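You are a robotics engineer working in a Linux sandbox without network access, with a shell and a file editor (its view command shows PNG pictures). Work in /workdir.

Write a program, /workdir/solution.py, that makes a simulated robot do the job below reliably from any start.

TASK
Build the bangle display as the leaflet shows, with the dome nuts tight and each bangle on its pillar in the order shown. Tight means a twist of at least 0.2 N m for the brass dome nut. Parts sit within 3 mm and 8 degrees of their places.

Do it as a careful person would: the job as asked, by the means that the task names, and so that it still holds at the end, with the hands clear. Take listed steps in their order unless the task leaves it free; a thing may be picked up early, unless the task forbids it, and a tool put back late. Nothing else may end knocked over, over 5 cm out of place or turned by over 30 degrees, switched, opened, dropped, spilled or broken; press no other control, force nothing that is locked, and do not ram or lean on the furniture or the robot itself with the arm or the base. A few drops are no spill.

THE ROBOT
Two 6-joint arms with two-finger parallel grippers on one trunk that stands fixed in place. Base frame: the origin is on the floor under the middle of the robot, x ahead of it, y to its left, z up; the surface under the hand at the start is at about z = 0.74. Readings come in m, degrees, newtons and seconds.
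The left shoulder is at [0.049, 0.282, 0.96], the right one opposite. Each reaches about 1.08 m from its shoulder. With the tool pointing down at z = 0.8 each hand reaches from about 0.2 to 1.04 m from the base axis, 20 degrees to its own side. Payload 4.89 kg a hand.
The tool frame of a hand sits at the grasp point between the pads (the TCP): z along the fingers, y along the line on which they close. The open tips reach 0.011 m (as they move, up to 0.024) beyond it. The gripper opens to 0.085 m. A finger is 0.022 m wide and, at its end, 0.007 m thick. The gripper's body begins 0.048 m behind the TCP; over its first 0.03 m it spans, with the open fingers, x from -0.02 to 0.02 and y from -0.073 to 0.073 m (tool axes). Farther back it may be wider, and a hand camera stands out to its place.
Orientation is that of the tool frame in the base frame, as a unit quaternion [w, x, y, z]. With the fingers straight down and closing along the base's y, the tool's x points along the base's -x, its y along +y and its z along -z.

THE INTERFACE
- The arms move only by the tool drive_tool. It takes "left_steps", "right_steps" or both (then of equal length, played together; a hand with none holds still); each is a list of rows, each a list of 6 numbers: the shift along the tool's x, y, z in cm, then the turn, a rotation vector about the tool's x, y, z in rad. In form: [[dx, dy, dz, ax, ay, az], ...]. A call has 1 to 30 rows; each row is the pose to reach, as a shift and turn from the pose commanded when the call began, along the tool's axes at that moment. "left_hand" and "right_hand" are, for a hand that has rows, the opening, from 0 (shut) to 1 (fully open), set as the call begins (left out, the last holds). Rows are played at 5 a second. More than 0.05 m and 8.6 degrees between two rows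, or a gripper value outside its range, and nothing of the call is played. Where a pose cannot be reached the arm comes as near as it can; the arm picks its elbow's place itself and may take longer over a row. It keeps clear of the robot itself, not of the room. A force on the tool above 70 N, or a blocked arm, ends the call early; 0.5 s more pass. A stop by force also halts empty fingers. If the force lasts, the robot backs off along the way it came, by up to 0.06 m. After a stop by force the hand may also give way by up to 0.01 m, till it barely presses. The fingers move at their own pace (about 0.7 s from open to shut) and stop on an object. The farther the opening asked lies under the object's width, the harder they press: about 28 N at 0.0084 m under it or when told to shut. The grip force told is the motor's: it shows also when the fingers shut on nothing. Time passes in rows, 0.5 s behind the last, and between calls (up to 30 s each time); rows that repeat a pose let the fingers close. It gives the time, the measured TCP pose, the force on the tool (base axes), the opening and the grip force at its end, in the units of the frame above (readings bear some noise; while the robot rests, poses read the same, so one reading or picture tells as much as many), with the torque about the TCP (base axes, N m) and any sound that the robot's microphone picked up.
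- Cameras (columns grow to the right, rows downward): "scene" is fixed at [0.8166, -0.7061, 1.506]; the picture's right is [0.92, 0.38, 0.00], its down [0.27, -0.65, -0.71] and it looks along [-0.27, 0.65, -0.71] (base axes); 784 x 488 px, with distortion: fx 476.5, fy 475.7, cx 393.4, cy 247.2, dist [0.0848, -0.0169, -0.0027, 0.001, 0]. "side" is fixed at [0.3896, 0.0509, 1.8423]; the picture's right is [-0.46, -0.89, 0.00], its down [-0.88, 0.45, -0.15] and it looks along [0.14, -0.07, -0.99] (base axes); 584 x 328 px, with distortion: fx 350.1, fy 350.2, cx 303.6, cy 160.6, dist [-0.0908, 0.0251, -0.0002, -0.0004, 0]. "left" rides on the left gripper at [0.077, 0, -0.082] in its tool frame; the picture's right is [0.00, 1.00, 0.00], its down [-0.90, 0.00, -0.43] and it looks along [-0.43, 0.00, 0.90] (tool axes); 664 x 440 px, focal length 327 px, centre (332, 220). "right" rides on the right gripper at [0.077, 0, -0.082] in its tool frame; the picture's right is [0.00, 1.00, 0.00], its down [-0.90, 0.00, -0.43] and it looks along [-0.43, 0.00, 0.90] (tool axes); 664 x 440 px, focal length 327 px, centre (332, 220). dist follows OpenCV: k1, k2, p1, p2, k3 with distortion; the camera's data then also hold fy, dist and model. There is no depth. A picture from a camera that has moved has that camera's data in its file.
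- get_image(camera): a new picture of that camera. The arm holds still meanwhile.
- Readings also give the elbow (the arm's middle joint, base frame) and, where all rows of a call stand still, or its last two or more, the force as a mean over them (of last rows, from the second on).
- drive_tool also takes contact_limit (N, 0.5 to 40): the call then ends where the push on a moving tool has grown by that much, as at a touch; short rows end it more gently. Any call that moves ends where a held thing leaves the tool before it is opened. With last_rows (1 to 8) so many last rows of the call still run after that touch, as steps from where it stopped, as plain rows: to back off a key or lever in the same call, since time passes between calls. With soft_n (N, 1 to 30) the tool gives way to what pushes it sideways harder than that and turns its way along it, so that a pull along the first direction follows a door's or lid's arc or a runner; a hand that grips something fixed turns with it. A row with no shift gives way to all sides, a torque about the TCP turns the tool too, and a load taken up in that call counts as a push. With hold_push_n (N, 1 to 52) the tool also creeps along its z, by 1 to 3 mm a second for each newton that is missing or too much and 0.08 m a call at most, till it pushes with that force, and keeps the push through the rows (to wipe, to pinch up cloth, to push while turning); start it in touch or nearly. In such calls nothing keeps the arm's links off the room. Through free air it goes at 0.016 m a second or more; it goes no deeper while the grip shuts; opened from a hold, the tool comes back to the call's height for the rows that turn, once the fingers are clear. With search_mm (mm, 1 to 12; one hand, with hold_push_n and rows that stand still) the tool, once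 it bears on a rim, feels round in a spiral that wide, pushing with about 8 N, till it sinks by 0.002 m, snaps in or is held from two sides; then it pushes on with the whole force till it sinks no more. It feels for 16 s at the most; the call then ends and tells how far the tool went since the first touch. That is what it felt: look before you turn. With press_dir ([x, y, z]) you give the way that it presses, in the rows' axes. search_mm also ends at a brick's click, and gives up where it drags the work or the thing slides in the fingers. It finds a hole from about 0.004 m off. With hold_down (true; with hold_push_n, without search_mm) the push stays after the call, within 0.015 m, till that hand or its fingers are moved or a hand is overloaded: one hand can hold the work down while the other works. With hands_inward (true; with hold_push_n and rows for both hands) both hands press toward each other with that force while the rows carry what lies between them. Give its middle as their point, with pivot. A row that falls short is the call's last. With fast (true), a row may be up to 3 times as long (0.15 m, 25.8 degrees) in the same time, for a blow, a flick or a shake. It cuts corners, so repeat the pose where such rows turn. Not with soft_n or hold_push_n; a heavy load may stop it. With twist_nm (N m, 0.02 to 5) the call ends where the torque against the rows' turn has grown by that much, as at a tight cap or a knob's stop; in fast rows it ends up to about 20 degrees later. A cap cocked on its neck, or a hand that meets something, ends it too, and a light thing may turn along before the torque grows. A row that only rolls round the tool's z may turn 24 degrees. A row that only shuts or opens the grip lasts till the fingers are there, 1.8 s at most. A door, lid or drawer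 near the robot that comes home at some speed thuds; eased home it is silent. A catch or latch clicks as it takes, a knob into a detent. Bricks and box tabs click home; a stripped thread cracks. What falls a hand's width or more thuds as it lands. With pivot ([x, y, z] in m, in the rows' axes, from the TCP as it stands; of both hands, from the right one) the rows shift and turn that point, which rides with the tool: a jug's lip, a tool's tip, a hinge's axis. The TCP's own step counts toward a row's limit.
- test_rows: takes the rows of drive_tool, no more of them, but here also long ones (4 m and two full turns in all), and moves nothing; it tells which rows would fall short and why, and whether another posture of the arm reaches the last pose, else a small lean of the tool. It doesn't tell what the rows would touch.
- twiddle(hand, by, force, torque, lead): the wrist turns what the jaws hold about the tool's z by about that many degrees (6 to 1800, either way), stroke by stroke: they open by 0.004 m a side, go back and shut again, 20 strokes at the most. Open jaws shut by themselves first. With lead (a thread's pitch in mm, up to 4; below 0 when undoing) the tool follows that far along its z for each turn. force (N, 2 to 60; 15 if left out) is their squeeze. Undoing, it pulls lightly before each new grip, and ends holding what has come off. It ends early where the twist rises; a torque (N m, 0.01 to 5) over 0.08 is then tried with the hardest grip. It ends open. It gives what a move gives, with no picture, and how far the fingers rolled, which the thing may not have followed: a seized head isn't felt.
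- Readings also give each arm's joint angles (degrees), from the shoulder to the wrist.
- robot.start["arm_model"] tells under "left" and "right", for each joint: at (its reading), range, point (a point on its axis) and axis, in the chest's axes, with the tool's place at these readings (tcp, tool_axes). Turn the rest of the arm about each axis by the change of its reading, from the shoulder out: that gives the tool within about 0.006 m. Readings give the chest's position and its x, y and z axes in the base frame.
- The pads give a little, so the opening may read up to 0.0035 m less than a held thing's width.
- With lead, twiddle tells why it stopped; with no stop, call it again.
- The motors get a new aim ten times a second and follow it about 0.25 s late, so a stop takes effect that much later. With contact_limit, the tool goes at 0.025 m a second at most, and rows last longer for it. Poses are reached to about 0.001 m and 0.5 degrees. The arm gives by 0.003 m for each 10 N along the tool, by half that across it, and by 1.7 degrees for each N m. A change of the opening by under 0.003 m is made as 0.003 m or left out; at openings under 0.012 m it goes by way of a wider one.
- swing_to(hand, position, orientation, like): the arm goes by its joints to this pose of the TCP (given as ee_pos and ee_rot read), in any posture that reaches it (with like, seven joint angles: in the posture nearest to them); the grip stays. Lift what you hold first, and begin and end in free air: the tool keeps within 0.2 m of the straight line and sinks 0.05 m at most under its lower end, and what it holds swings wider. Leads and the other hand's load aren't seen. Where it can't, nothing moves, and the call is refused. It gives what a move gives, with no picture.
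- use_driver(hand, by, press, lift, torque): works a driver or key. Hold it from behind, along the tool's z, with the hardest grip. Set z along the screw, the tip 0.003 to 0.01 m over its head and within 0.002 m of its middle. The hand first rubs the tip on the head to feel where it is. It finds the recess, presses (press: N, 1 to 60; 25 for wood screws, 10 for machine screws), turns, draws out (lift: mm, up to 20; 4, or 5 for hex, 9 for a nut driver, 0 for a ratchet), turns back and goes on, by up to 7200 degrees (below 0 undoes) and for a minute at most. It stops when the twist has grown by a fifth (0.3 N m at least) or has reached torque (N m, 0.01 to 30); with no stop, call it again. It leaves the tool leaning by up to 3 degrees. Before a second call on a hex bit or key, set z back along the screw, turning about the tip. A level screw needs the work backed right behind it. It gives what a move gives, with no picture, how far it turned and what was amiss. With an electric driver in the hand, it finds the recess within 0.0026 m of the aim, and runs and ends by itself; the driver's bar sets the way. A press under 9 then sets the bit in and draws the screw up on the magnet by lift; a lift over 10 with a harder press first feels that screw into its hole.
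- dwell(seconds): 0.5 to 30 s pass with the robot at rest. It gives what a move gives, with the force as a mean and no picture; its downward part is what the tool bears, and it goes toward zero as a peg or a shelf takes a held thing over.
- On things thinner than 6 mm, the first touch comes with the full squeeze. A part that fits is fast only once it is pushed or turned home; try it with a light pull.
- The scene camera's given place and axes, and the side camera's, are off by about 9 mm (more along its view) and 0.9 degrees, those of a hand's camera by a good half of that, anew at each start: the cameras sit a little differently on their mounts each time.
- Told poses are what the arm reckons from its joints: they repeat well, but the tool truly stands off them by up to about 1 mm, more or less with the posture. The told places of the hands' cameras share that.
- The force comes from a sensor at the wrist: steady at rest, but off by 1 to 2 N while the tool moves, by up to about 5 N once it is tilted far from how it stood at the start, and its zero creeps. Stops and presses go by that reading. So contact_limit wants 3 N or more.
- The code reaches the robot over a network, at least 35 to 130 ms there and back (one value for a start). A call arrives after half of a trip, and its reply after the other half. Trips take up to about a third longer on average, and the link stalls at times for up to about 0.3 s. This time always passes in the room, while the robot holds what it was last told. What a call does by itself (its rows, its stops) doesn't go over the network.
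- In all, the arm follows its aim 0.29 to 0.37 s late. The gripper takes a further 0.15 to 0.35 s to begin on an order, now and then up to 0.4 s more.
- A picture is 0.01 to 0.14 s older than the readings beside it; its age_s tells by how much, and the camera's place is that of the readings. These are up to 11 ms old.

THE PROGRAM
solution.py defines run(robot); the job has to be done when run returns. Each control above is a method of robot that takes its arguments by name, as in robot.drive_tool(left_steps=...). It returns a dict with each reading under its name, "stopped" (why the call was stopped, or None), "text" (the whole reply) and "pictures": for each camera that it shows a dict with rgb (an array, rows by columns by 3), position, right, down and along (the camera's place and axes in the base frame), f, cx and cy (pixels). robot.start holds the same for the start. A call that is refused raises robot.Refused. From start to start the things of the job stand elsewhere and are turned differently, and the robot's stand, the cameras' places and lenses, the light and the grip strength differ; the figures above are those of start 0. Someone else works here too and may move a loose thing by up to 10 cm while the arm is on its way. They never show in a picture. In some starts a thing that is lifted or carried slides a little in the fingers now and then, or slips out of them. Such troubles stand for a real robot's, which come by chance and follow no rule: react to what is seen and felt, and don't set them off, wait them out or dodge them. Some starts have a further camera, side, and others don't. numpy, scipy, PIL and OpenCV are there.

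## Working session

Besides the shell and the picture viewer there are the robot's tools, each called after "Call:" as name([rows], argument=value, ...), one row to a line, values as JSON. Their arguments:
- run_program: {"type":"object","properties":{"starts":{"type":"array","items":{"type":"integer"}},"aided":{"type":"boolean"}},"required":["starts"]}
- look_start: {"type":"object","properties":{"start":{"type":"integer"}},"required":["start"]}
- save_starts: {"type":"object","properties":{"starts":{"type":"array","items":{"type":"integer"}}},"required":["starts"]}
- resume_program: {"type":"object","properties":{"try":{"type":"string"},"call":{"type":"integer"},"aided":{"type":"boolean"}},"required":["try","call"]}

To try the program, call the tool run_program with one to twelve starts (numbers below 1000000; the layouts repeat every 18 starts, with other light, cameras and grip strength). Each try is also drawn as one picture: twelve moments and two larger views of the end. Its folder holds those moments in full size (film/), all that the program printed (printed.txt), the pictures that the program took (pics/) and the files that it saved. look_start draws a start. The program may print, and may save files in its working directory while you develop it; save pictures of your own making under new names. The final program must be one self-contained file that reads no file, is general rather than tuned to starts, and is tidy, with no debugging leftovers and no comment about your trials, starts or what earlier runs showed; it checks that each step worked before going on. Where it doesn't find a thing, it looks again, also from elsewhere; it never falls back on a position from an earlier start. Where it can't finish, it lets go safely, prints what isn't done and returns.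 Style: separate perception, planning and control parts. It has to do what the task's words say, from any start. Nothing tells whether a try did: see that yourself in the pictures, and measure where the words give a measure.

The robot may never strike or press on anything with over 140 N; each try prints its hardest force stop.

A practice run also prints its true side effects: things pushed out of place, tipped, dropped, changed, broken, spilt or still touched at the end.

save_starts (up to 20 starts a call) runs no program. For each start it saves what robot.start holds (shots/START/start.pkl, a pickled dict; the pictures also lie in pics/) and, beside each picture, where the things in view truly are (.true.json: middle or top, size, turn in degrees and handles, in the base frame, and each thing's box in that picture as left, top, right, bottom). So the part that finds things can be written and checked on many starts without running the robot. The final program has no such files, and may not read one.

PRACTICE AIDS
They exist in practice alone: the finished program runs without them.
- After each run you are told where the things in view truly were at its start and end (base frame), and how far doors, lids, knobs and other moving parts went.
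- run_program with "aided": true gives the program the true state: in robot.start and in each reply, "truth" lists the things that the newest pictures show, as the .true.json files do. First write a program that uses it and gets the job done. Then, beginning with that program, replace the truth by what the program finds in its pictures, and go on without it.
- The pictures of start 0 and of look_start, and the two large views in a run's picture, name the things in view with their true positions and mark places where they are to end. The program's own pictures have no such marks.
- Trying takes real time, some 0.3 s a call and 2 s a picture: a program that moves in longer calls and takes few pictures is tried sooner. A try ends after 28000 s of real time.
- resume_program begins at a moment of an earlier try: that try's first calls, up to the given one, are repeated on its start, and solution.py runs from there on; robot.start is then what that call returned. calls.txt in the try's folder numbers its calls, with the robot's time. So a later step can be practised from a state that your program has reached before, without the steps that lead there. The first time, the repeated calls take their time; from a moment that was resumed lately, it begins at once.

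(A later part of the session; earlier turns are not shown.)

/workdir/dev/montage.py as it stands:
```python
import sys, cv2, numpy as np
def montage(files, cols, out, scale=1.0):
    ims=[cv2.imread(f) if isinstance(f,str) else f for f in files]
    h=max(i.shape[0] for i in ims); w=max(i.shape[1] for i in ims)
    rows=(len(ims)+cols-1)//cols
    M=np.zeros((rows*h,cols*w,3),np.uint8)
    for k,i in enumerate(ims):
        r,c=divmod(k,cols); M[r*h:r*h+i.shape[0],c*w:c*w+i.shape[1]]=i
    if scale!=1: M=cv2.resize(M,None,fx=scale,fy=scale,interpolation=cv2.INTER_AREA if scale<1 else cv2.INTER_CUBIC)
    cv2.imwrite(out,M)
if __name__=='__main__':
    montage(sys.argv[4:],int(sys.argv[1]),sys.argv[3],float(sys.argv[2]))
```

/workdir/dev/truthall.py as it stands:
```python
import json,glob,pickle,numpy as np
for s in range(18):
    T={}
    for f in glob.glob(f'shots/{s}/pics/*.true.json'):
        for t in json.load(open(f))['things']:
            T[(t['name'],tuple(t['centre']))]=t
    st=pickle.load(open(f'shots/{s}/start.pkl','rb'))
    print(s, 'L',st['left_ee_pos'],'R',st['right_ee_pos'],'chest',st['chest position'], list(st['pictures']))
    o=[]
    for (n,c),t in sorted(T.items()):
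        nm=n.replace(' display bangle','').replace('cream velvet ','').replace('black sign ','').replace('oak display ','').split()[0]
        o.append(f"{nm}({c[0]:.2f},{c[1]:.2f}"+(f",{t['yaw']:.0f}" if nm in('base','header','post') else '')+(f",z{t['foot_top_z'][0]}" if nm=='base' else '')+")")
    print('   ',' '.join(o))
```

View /workdir/v/a.png

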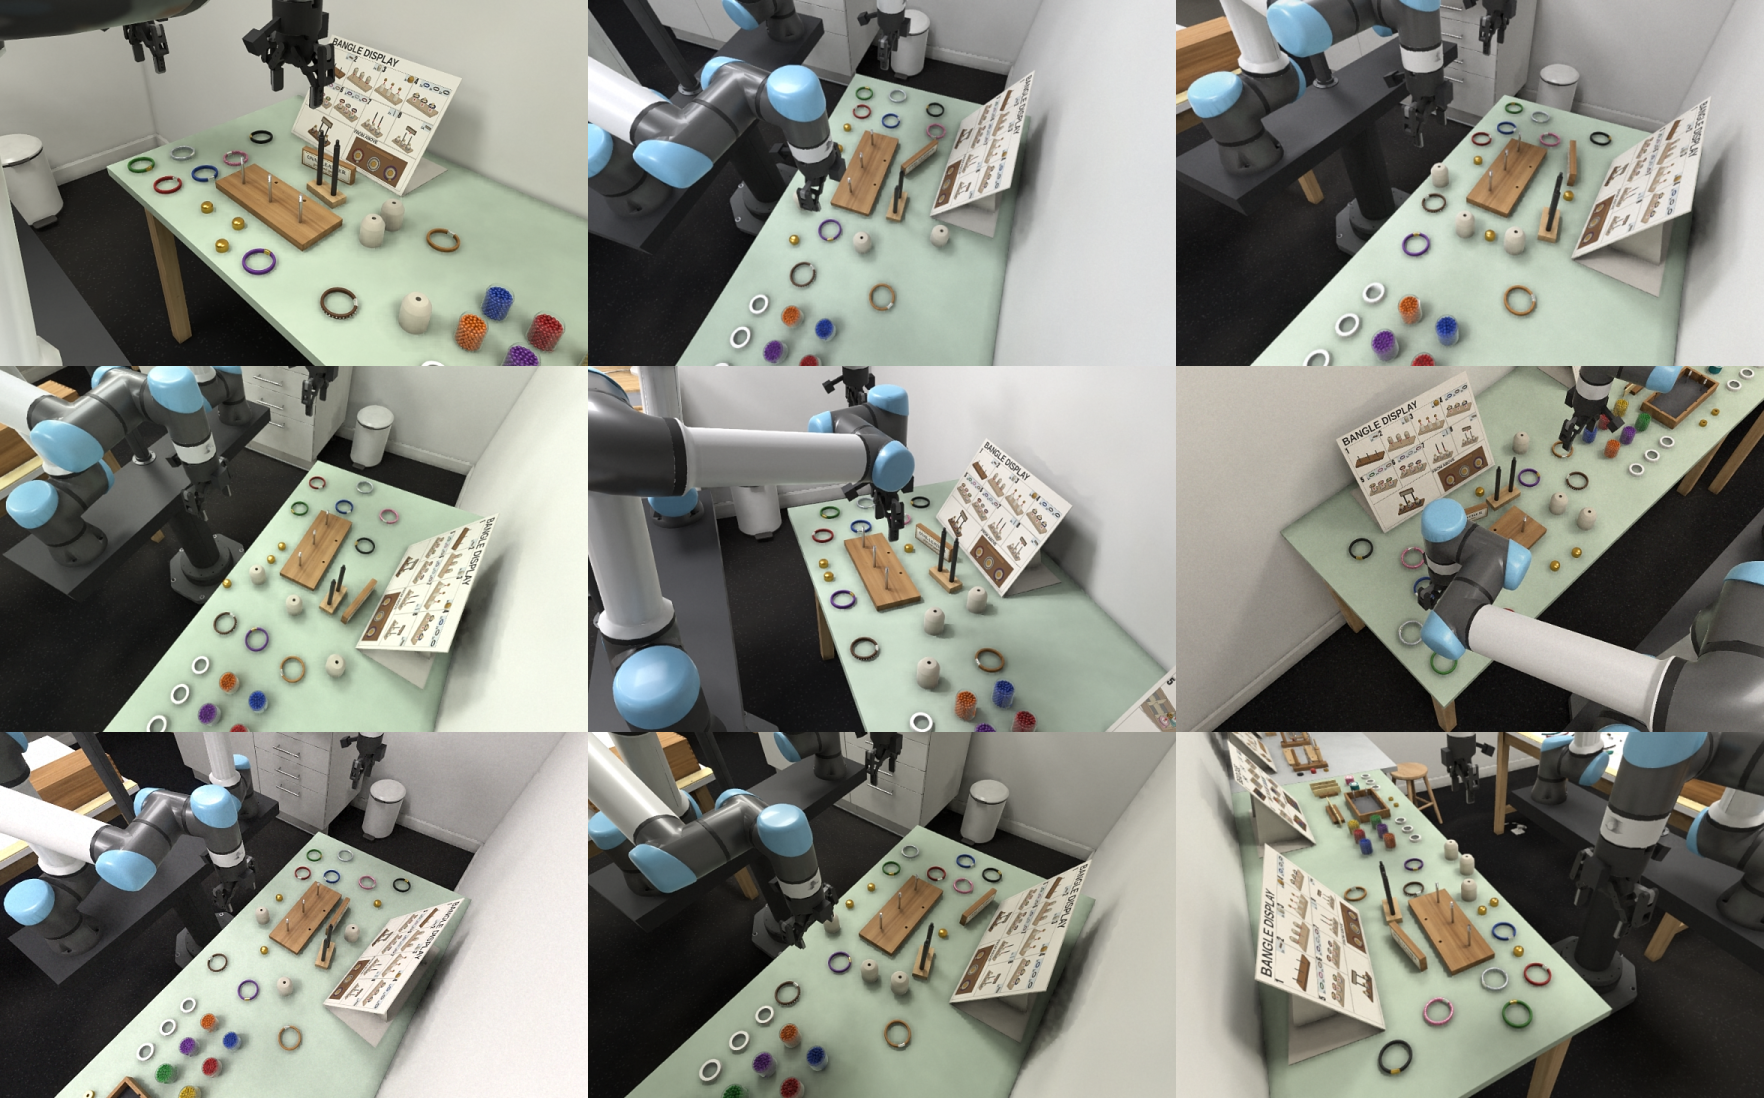

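```bash
cd /workdir; python3 dev/truthall.py; ls v | head -100; ls runs/002_start0/pics runs/003_start0/pics runs/004_start0/pics; cat runs/010_start0/solution.py
```

```text
0 L [0.555, 0.2442, 1.0824] R [0.6086, -0.1719, 1.0754] chest [0.0, -0.0, 0.9602] ['scene', 'right', 'left', 'side']
    black(0.72,0.37) post(0.73,-0.16,-108) post(0.75,-0.11,-108) blue(0.58,0.26) brown(0.53,-0.34) pillar(0.48,-0.19) pillar(0.59,-0.23) pillar(0.83,-0.17) green(0.44,0.40) header(0.78,0.07,131) base(0.62,0.02,-93,z0.74) pink(0.76,0.26) purple(0.64,-0.37) red(0.43,0.16) silver(0.58,0.38) tan(0.71,-0.27)
1 L [0.5072, 0.3207, 1.0309] R [0.5499, -0.1079, 1.0886] chest [-0.0, 0.0002, 0.9598] ['scene', 'right', 'left', 'side']
    black(0.80,0.29) post(0.73,-0.06,-97) post(0.73,-0.00,-97) blue(0.56,0.24) brown(0.50,-0.28) pillar(0.57,-0.39) pillar(0.68,-0.21) pillar(0.76,-0.20) green(0.46,0.39) header(0.81,0.04,97) base(0.61,0.02,-90,z0.74) pink(0.67,0.25) purple(0.46,-0.10) red(0.47,0.26) silver(0.58,0.37) tan(0.79,-0.31)
2 L [0.5948, 0.1828, 0.9859] R [0.6223, -0.3387, 1.0182] chest [-0.0, 0.0002, 0.9601] ['scene', 'right', 'left', 'side']
    black(0.76,0.26) post(0.75,-0.15,-86) post(0.75,-0.21,-86) blue(0.62,0.15) brown(0.57,-0.47) pillar(0.47,-0.27) pillar(0.70,-0.34) pillar(0.90,-0.24) green(0.47,0.25) header(0.77,0.01,-118) base(0.62,-0.09,-89,z0.74) pink(0.79,0.16) purple(0.59,-0.33) red(0.50,0.16) silver(0.60,0.28) tan(0.80,-0.45)
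3 L [0.5484, 0.1151, 1.032] R [0.5993, -0.3014, 1.01] chest [-0.0001, 0.0001, 0.96] ['scene', 'right', 'left', 'side']
    black(0.90,0.23) post(0.88,-0.18,-78) post(0.89,-0.23,-78) blue(0.60,0.14) brown(0.57,-0.28) pillar(0.54,-0.20) pillar(0.70,-0.32) pillar(0.83,-0.31) green(0.57,0.27) header(0.86,0.04,107) base(0.71,-0.08,-90,z0.74) pink(0.76,0.15) purple(0.61,-0.42) red(0.55,0.04) silver(0.68,0.26) tan(0.90,-0.44)
4 L [0.5565, 0.2295, 1.091] R [0.5124, -0.2273, 1.0619] chest [0.0, 0.0001, 0.9601] ['scene', 'right', 'left', 'side']
    black(0.85,0.07) post(0.84,-0.20,-95) post(0.84,-0.14,-95) blue(0.71,0.20) brown(0.59,-0.40) pillar(0.59,-0.22) pillar(0.75,-0.26) pillar(0.93,-0.35) green(0.56,0.11) header(0.91,-0.15,79) base(0.71,-0.02,-90,z0.74) pink(0.88,0.24) purple(0.70,-0.39) red(0.56,0.27) silver(0.74,0.34) tan(0.83,-0.41)
5 L [0.6266, 0.3557, 1.0723] R [0.5351, -0.1664, 1.0409] chest [-0.0, 0.0, 0.9598] ['scene', 'right', 'left', 'side']
    black(0.85,0.33) post(0.74,-0.05,-79) post(0.76,-0.10,-79) blue(0.60,0.26) brown(0.46,-0.24) pillar(0.56,-0.38) pillar(0.64,-0.23) pillar(0.78,-0.20) green(0.53,0.37) header(0.78,0.08,-73) base(0.59,0.03,-89,z0.74) pink(0.74,0.26) purple(0.45,-0.06) red(0.47,0.24) silver(0.66,0.39) tan(0.72,-0.37)
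6 L [0.5168, 0.4082, 0.9939] R [0.5924, -0.114, 1.0237] chest [-0.0002, -0.0001, 0.9598] ['scene', 'right', 'left', 'side']
    black(0.88,0.42) post(0.72,-0.03,-98) post(0.73,0.03,-98) blue(0.66,0.37) brown(0.61,-0.21) pillar(0.49,-0.11) pillar(0.59,-0.09) pillar(0.82,-0.19) green(0.48,0.47) header(0.75,0.15,-111) base(0.61,0.15,-87,z0.74) pink(0.76,0.33) purple(0.72,-0.12) red(0.44,0.28) silver(0.59,0.48) tan(0.72,-0.28)
7 L [0.5717, 0.5225, 1.0663] R [0.5513, -0.1005, 1.0564] chest [0.0001, 0.0, 0.9601] ['scene', 'right', 'left', 'side']
    black(0.85,0.46) post(0.76,0.05,-74) post(0.78,-0.00,-74) blue(0.60,0.34) brown(0.48,-0.22) pillar(0.49,0.02) pillar(0.73,-0.16) pillar(0.80,0.14) green(0.47,0.41) header(0.73,0.17,-86) base(0.62,0.12,-89,z0.74) pink(0.73,0.40) purple(0.63,-0.23) red(0.49,0.29) silver(0.58,0.48) tan(0.83,-0.27)
8 L [0.5325, 0.1755, 1.0513] R [0.7218, -0.3472, 0.9865] chest [0.0, -0.0001, 0.9604] ['scene', 'right', 'left', 'side']
    black(0.92,0.30) post(0.91,-0.12,-72) post(0.92,-0.17,-72) blue(0.81,0.32) brown(0.66,-0.45) pillar(0.61,-0.21) pillar(0.81,-0.27) pillar(0.90,-0.25) green(0.61,0.12) header(0.95,0.12,80) base(0.76,-0.03,-90,z0.74) pink(0.86,0.20) purple(0.71,-0.29) red(0.76,0.19) silver(0.62,0.24) tan(0.97,-0.36)
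9 L [0.5787, 0.223, 1.0151] R [0.533, -0.1737, 0.9974] chest [-0.0, 0.0001, 0.9599] ['scene', 'right', 'left', 'side']
    black(0.62,0.20) post(0.79,-0.08,-81) post(0.80,-0.14,-81) blue(0.76,0.19) brown(0.51,-0.43) pillar(0.50,-0.19) pillar(0.51,-0.29) pillar(0.84,-0.24) green(0.60,0.33) header(0.70,0.09,-166) base(0.65,-0.12,-83,z0.74) pink(0.86,0.18) purple(0.63,-0.40) red(0.52,0.12) silver(0.73,0.33) tan(0.74,-0.40)
10 L [0.6373, 0.4032, 1.0369] R [0.5956, -0.1783, 1.0232] chest [-0.0, -0.0001, 0.96] ['scene', 'right', 'left', 'side']
    black(1.02,0.32) post(0.88,-0.13,-100) post(0.88,-0.08,-100) blue(0.63,0.12) brown(0.78,-0.18) pillar(0.58,-0.19) pillar(0.59,-0.30) pillar(0.64,-0.06) green(0.75,0.36) header(0.89,0.06,-81) base(0.76,0.04,-91,z0.74) pink(0.90,0.27) purple(0.73,-0.31) red(0.64,0.29) silver(0.74,0.25) tan(0.95,-0.25)
11 L [0.6544, 0.4268, 1.0167] R [0.5509, -0.0987, 1.0724] chest [0.0, 0.0002, 0.9601] ['scene', 'right', 'left', 'side']
    black(0.74,0.42) post(0.69,0.01,-72) post(0.70,-0.04,-72) blue(0.60,0.33) brown(0.44,-0.30) pillar(0.42,-0.13) pillar(0.57,-0.19) pillar(0.69,-0.17) green(0.51,0.44) header(0.71,0.15,-71) base(0.58,0.06,-89,z0.74) pink(0.71,0.30) purple(0.58,-0.31) red(0.45,0.33) silver(0.61,0.46) tan(0.79,-0.16)
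12 L [0.592, 0.3199, 1.0205] R [0.5938, -0.2762, 1.0099] chest [0.0002, 0.0001, 0.9599] ['scene', 'right', 'left', 'side']
    black(0.96,0.28) post(0.84,-0.17,-90) post(0.84,-0.12,-90) blue(0.73,0.20) brown(0.86,-0.36) pillar(0.53,-0.23) pillar(0.57,-0.42) pillar(0.98,-0.34) green(0.58,0.33) header(0.89,0.07,-107) base(0.73,-0.03,-90,z0.74) pink(0.85,0.24) purple(0.80,-0.26) red(0.59,0.07) silver(0.58,0.23) tan(0.68,-0.35)
13 L [0.4987, 0.2556, 1.0761] R [0.5404, -0.1477, 1.0852] chest [0.0, 0.0001, 0.9599] ['scene', 'right', 'left', 'side']
    black(0.82,0.37) post(0.74,-0.08,-88) post(0.74,-0.13,-88) blue(0.60,0.26) brown(0.52,-0.23) pillar(0.45,-0.06) pillar(0.71,0.10) pillar(0.73,-0.39) green(0.47,0.30) header(0.81,0.19,-93) base(0.59,0.03,-88,z0.74) pink(0.71,0.27) purple(0.68,-0.24) red(0.44,0.16) silver(0.59,0.36) tan(0.89,-0.25)
14 L [0.6632, 0.3023, 0.9831] R [0.531, -0.1789, 1.0161] chest [-0.0, -0.0002, 0.9602] ['scene', 'right', 'left', 'side']
    black(0.82,0.35) post(0.80,-0.09,-78) post(0.81,-0.15,-78) blue(0.68,0.26) brown(0.54,-0.34) pillar(0.52,-0.20) pillar(0.54,0.15) pillar(0.87,-0.38) green(0.54,0.27) header(0.81,0.09,-79) base(0.66,0.02,-90,z0.74) pink(0.87,0.23) purple(0.66,-0.35) red(0.68,0.36) silver(0.58,0.38) tan(0.71,-0.24)
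15 L [0.5346, 0.1688, 1.0067] R [0.561, -0.2239, 1.0284] chest [-0.0001, -0.0, 0.9599] ['scene', 'right', 'left', 'side']
    black(0.75,0.34) post(0.76,-0.13,-68) post(0.78,-0.18,-68) blue(0.66,0.22) brown(0.46,-0.35) pillar(0.51,-0.07) pillar(0.53,-0.25) pillar(0.67,-0.27) green(0.50,0.31) header(0.78,0.01,-94) base(0.63,-0.02,-88,z0.74) pink(0.76,0.15) purple(0.60,-0.39) red(0.48,0.11) silver(0.63,0.32) tan(0.80,-0.28)
16 L [0.5807, 0.2522, 0.9841] R [0.522, -0.2945, 1.075] chest [-0.0, -0.0, 0.9599] ['scene', 'right', 'left', 'side']
    black(0.99,0.18) post(0.86,-0.21,-104) post(0.87,-0.16,-104) blue(0.70,0.12) brown(0.56,-0.46) pillar(0.56,-0.19) pillar(0.56,-0.32) pillar(0.77,-0.33) green(0.66,0.31) header(0.86,-0.04,63) base(0.70,-0.13,-93,z0.74) pink(0.81,0.16) purple(0.78,-0.43) red(0.55,0.17) silver(0.79,0.27) tan(0.88,-0.38)
17 L [0.6038, 0.4235, 1.0743] R [0.6386, -0.1575, 1.0441] chest [-0.0002, 0.0001, 0.96] ['scene', 'right', 'left', 'side']
    black(0.83,0.32) post(0.83,-0.03,-62) post(0.85,-0.08,-62) blue(0.47,0.24) brown(0.59,-0.29) pillar(0.50,-0.03) pillar(0.66,-0.19) pillar(0.93,-0.30) green(0.59,0.43) header(0.76,0.11,90) base(0.65,0.04,-87,z0.74) pink(0.83,0.17) purple(0.71,-0.32) red(0.70,0.43) silver(0.81,0.48) tan(0.84,-0.22)
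a.png
b.png
c.png
l.png
l0.png
l1.png
l2.png
runs/002_start0/pics:
000_left.json
000_left.png
000_right.json
000_right.png
000_scene.json
000_scene.png
000_side.json
000_side.png
004_left.json
004_left.png
006_left.json
006_left.png
008_left.json
008_left.png

runs/003_start0/pics:
000_left.json
000_left.png
000_right.json
000_right.png
000_scene.json
000_scene.png
000_side.json
000_side.png
005_left.json
005_left.png
007_left.json
007_left.png
009_left.json
009_left.png
012_left.json
012_left.png
014_left.json
014_left.png
016_left.json
016_left.png
019_left.json
019_left.png
021_left.json
021_left.png

runs/004_start0/pics:
000_left.json
000_left.png
000_right.json
000_right.png
000_scene.json
000_scene.png
000_side.json
000_side.png
004_left.json
004_left.png
import sys; sys.path.insert(0,'/workdir/dev')
from lib1 import *
def run(robot):
    L=A(robot,'left'); R=A(robot,'right'); T=0.742
    L.dz(0.1,step=0.03)
    g=[0.5772,0.2612]; s=B(0,-0.016)
    y=-149+180; 
    L.go([*g,0.95],y,hand=0.085); L.go([*g,0.80],y); L.go([*g,T+0.0015+tip(.068)],y,step=0.02,tag='down'); L.pic()
    L.stay(hand=0.06,tag='grip'); L.pic(); L.dz(0.15,step=0.03,tag='lift')
    L.go([*s,0.91],-28); L.go([*s,0.875],-28,tag='over'); L.pic()
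    L.dz(-0.072,contact_limit=5,tag='down'); L.pic(); L.stay(hand=0.078,tag='open'); L.pic(); L.dz(0.16,step=0.03); L.pic()
    for p,hx in (([0.7515,-0.1093],-0.05),([0.7345,-0.1605],0.05)):
        L.go([*p,0.98],72,hand=0.04); L.go([*p,0.93],72); L.pic(); L.go([*p,0.88],72,step=0.02,tag='down')
        L.stay(hand=0.0,tag='grip'); L.dz(0.004,step=0.002,tag='pull'); L.dz(0.02,step=0.004,tag='pull'); L.dz(0.09,step=0.03,tag='lift'); L.pic()
        h=B(hx,0.046)
        L.go([*h,0.99],180 if 0 else 86); L.go([*h,0.905],86,tag='over'); L.pic()
        L.dz(-0.03,step=0.002,contact_limit=5,tag='ins'); L.pic()
        L.stay(10,hold_push_n=20,search_mm=3,tag='push'); L.pic()
        L.stay(hand=0.04,tag='open'); L.dz(0.1,step=0.03)
    L.pic()
```

```bash
cd /workdir; python3 dev/montage.py 2 1.3 v/a.png runs/003_start0/pics/0{05,07,09,12}_left.png; python3 dev/montage.py 3 0.9 v/b.png runs/010_start0/pics/0{63,65,70,72,74,76,80,86,89,91,94,117}_left.png
```

```text
[ WARN:0@0.116] global loadsave.cpp:275 findDecoder imread_('runs/010_start0/pics/0117_left.png'): can't open/read file: check file path/integrity
Traceback (most recent call last):
  File "/workdir/dev/montage.py", line 12, in <module>
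    montage(sys.argv[4:],int(sys.argv[1]),sys.argv[3],float(sys.argv[2]))
    ~~~~~~~^^^^^^^^^^^^^^^^^^^^^^^^^^^^^^^^^^^^^^^^^^^^^^^^^^^^^^^^^^^^^^
  File "/workdir/dev/montage.py", line 4, in montage
    h=max(i.shape[0] for i in ims); w=max(i.shape[1] for i in ims)
  File "/workdir/dev/montage.py", line 4, in <genexpr>
    h=max(i.shape[0] for i in ims); w=max(i.shape[1] for i in ims)
          ^^^^^^^
AttributeError: 'NoneType' object has no attribute 'shape'
```

View /workdir/v/a.png

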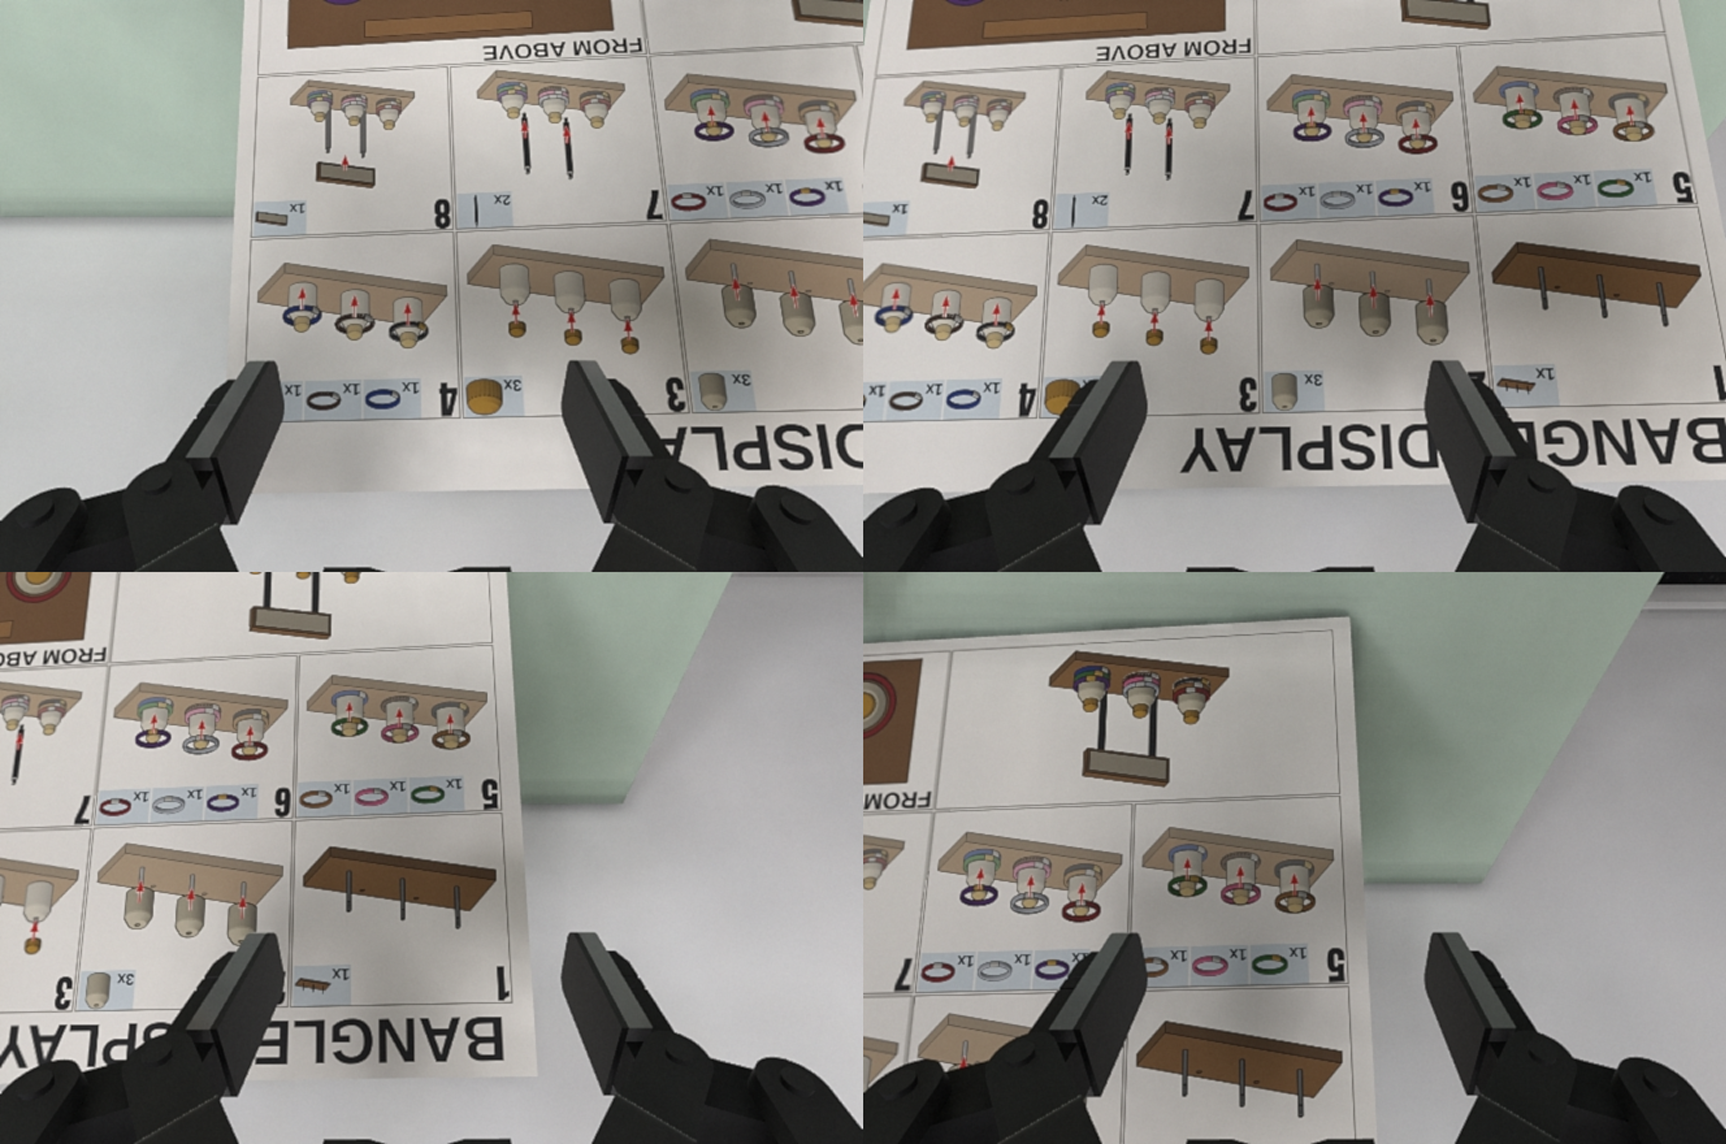

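View /workdir/v/b.png

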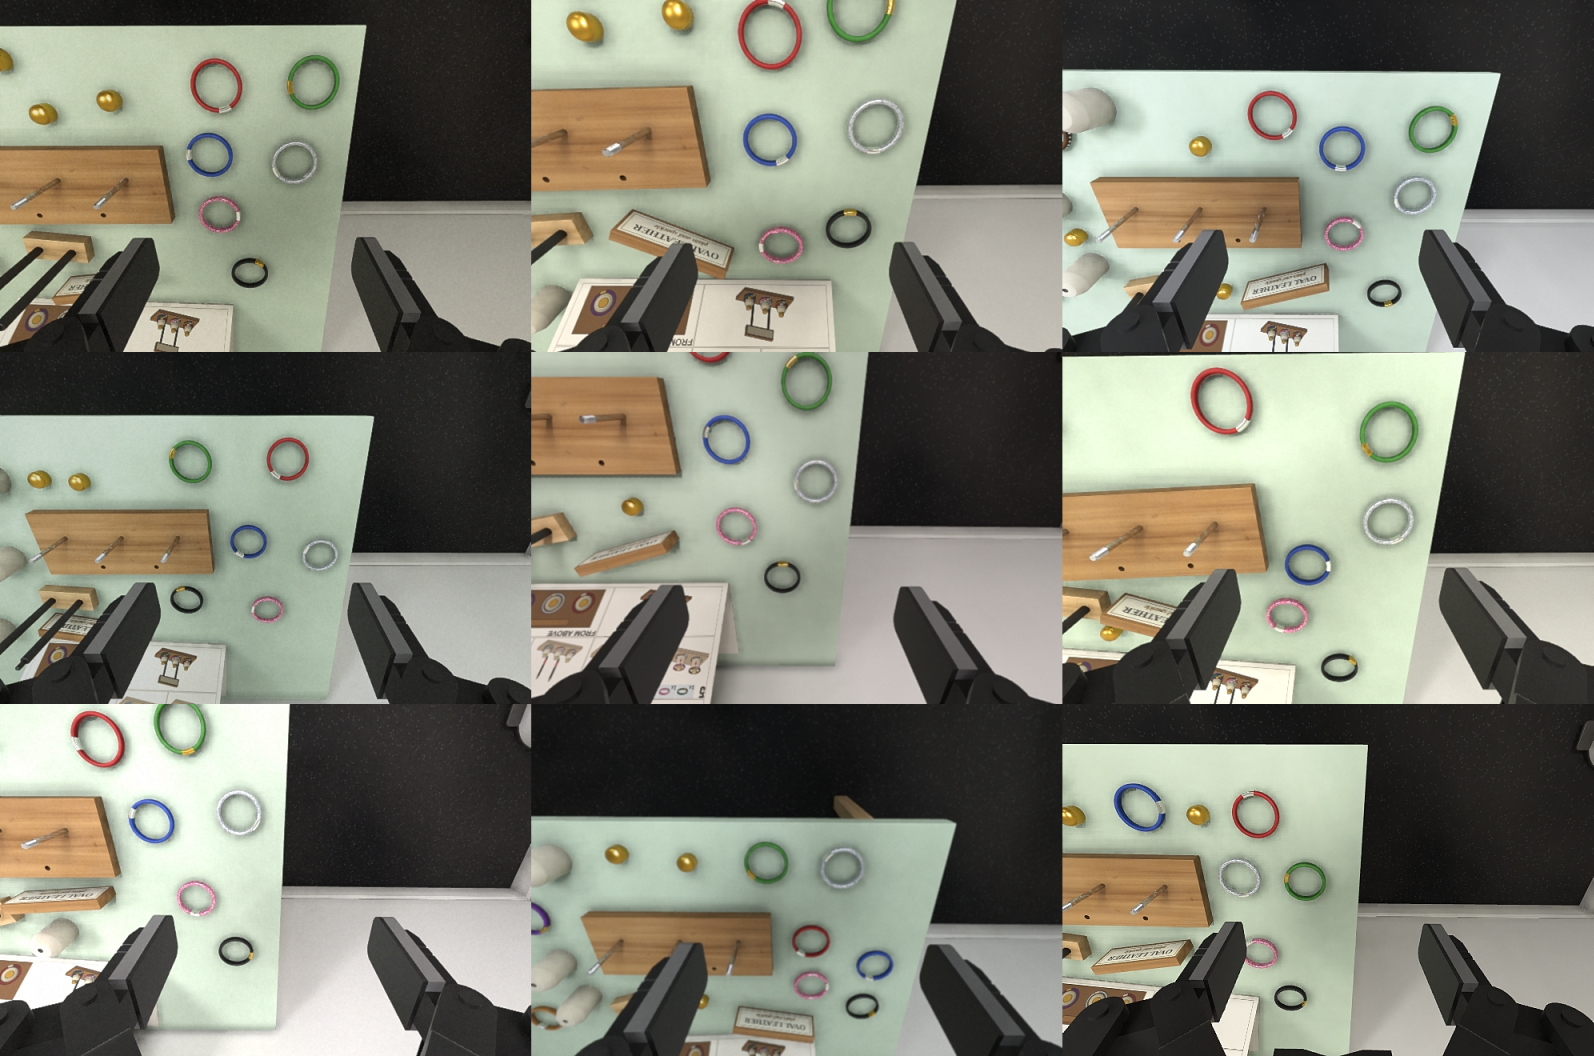

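```bash
cd /workdir; python3 dev/montage.py 3 0.9 v/b.png runs/010_start0/pics/0{63,65,70,72,74,76,80,86,89,91,94}_left.png runs/010_start0/pics/117_left.png;  python3 dev/montage.py 4 0.7 v/a.png runs/006_start0/pics/0[0-9][1-9]_left.png runs/011_start0/pics/*_left.png
```

```text
(no output)
```

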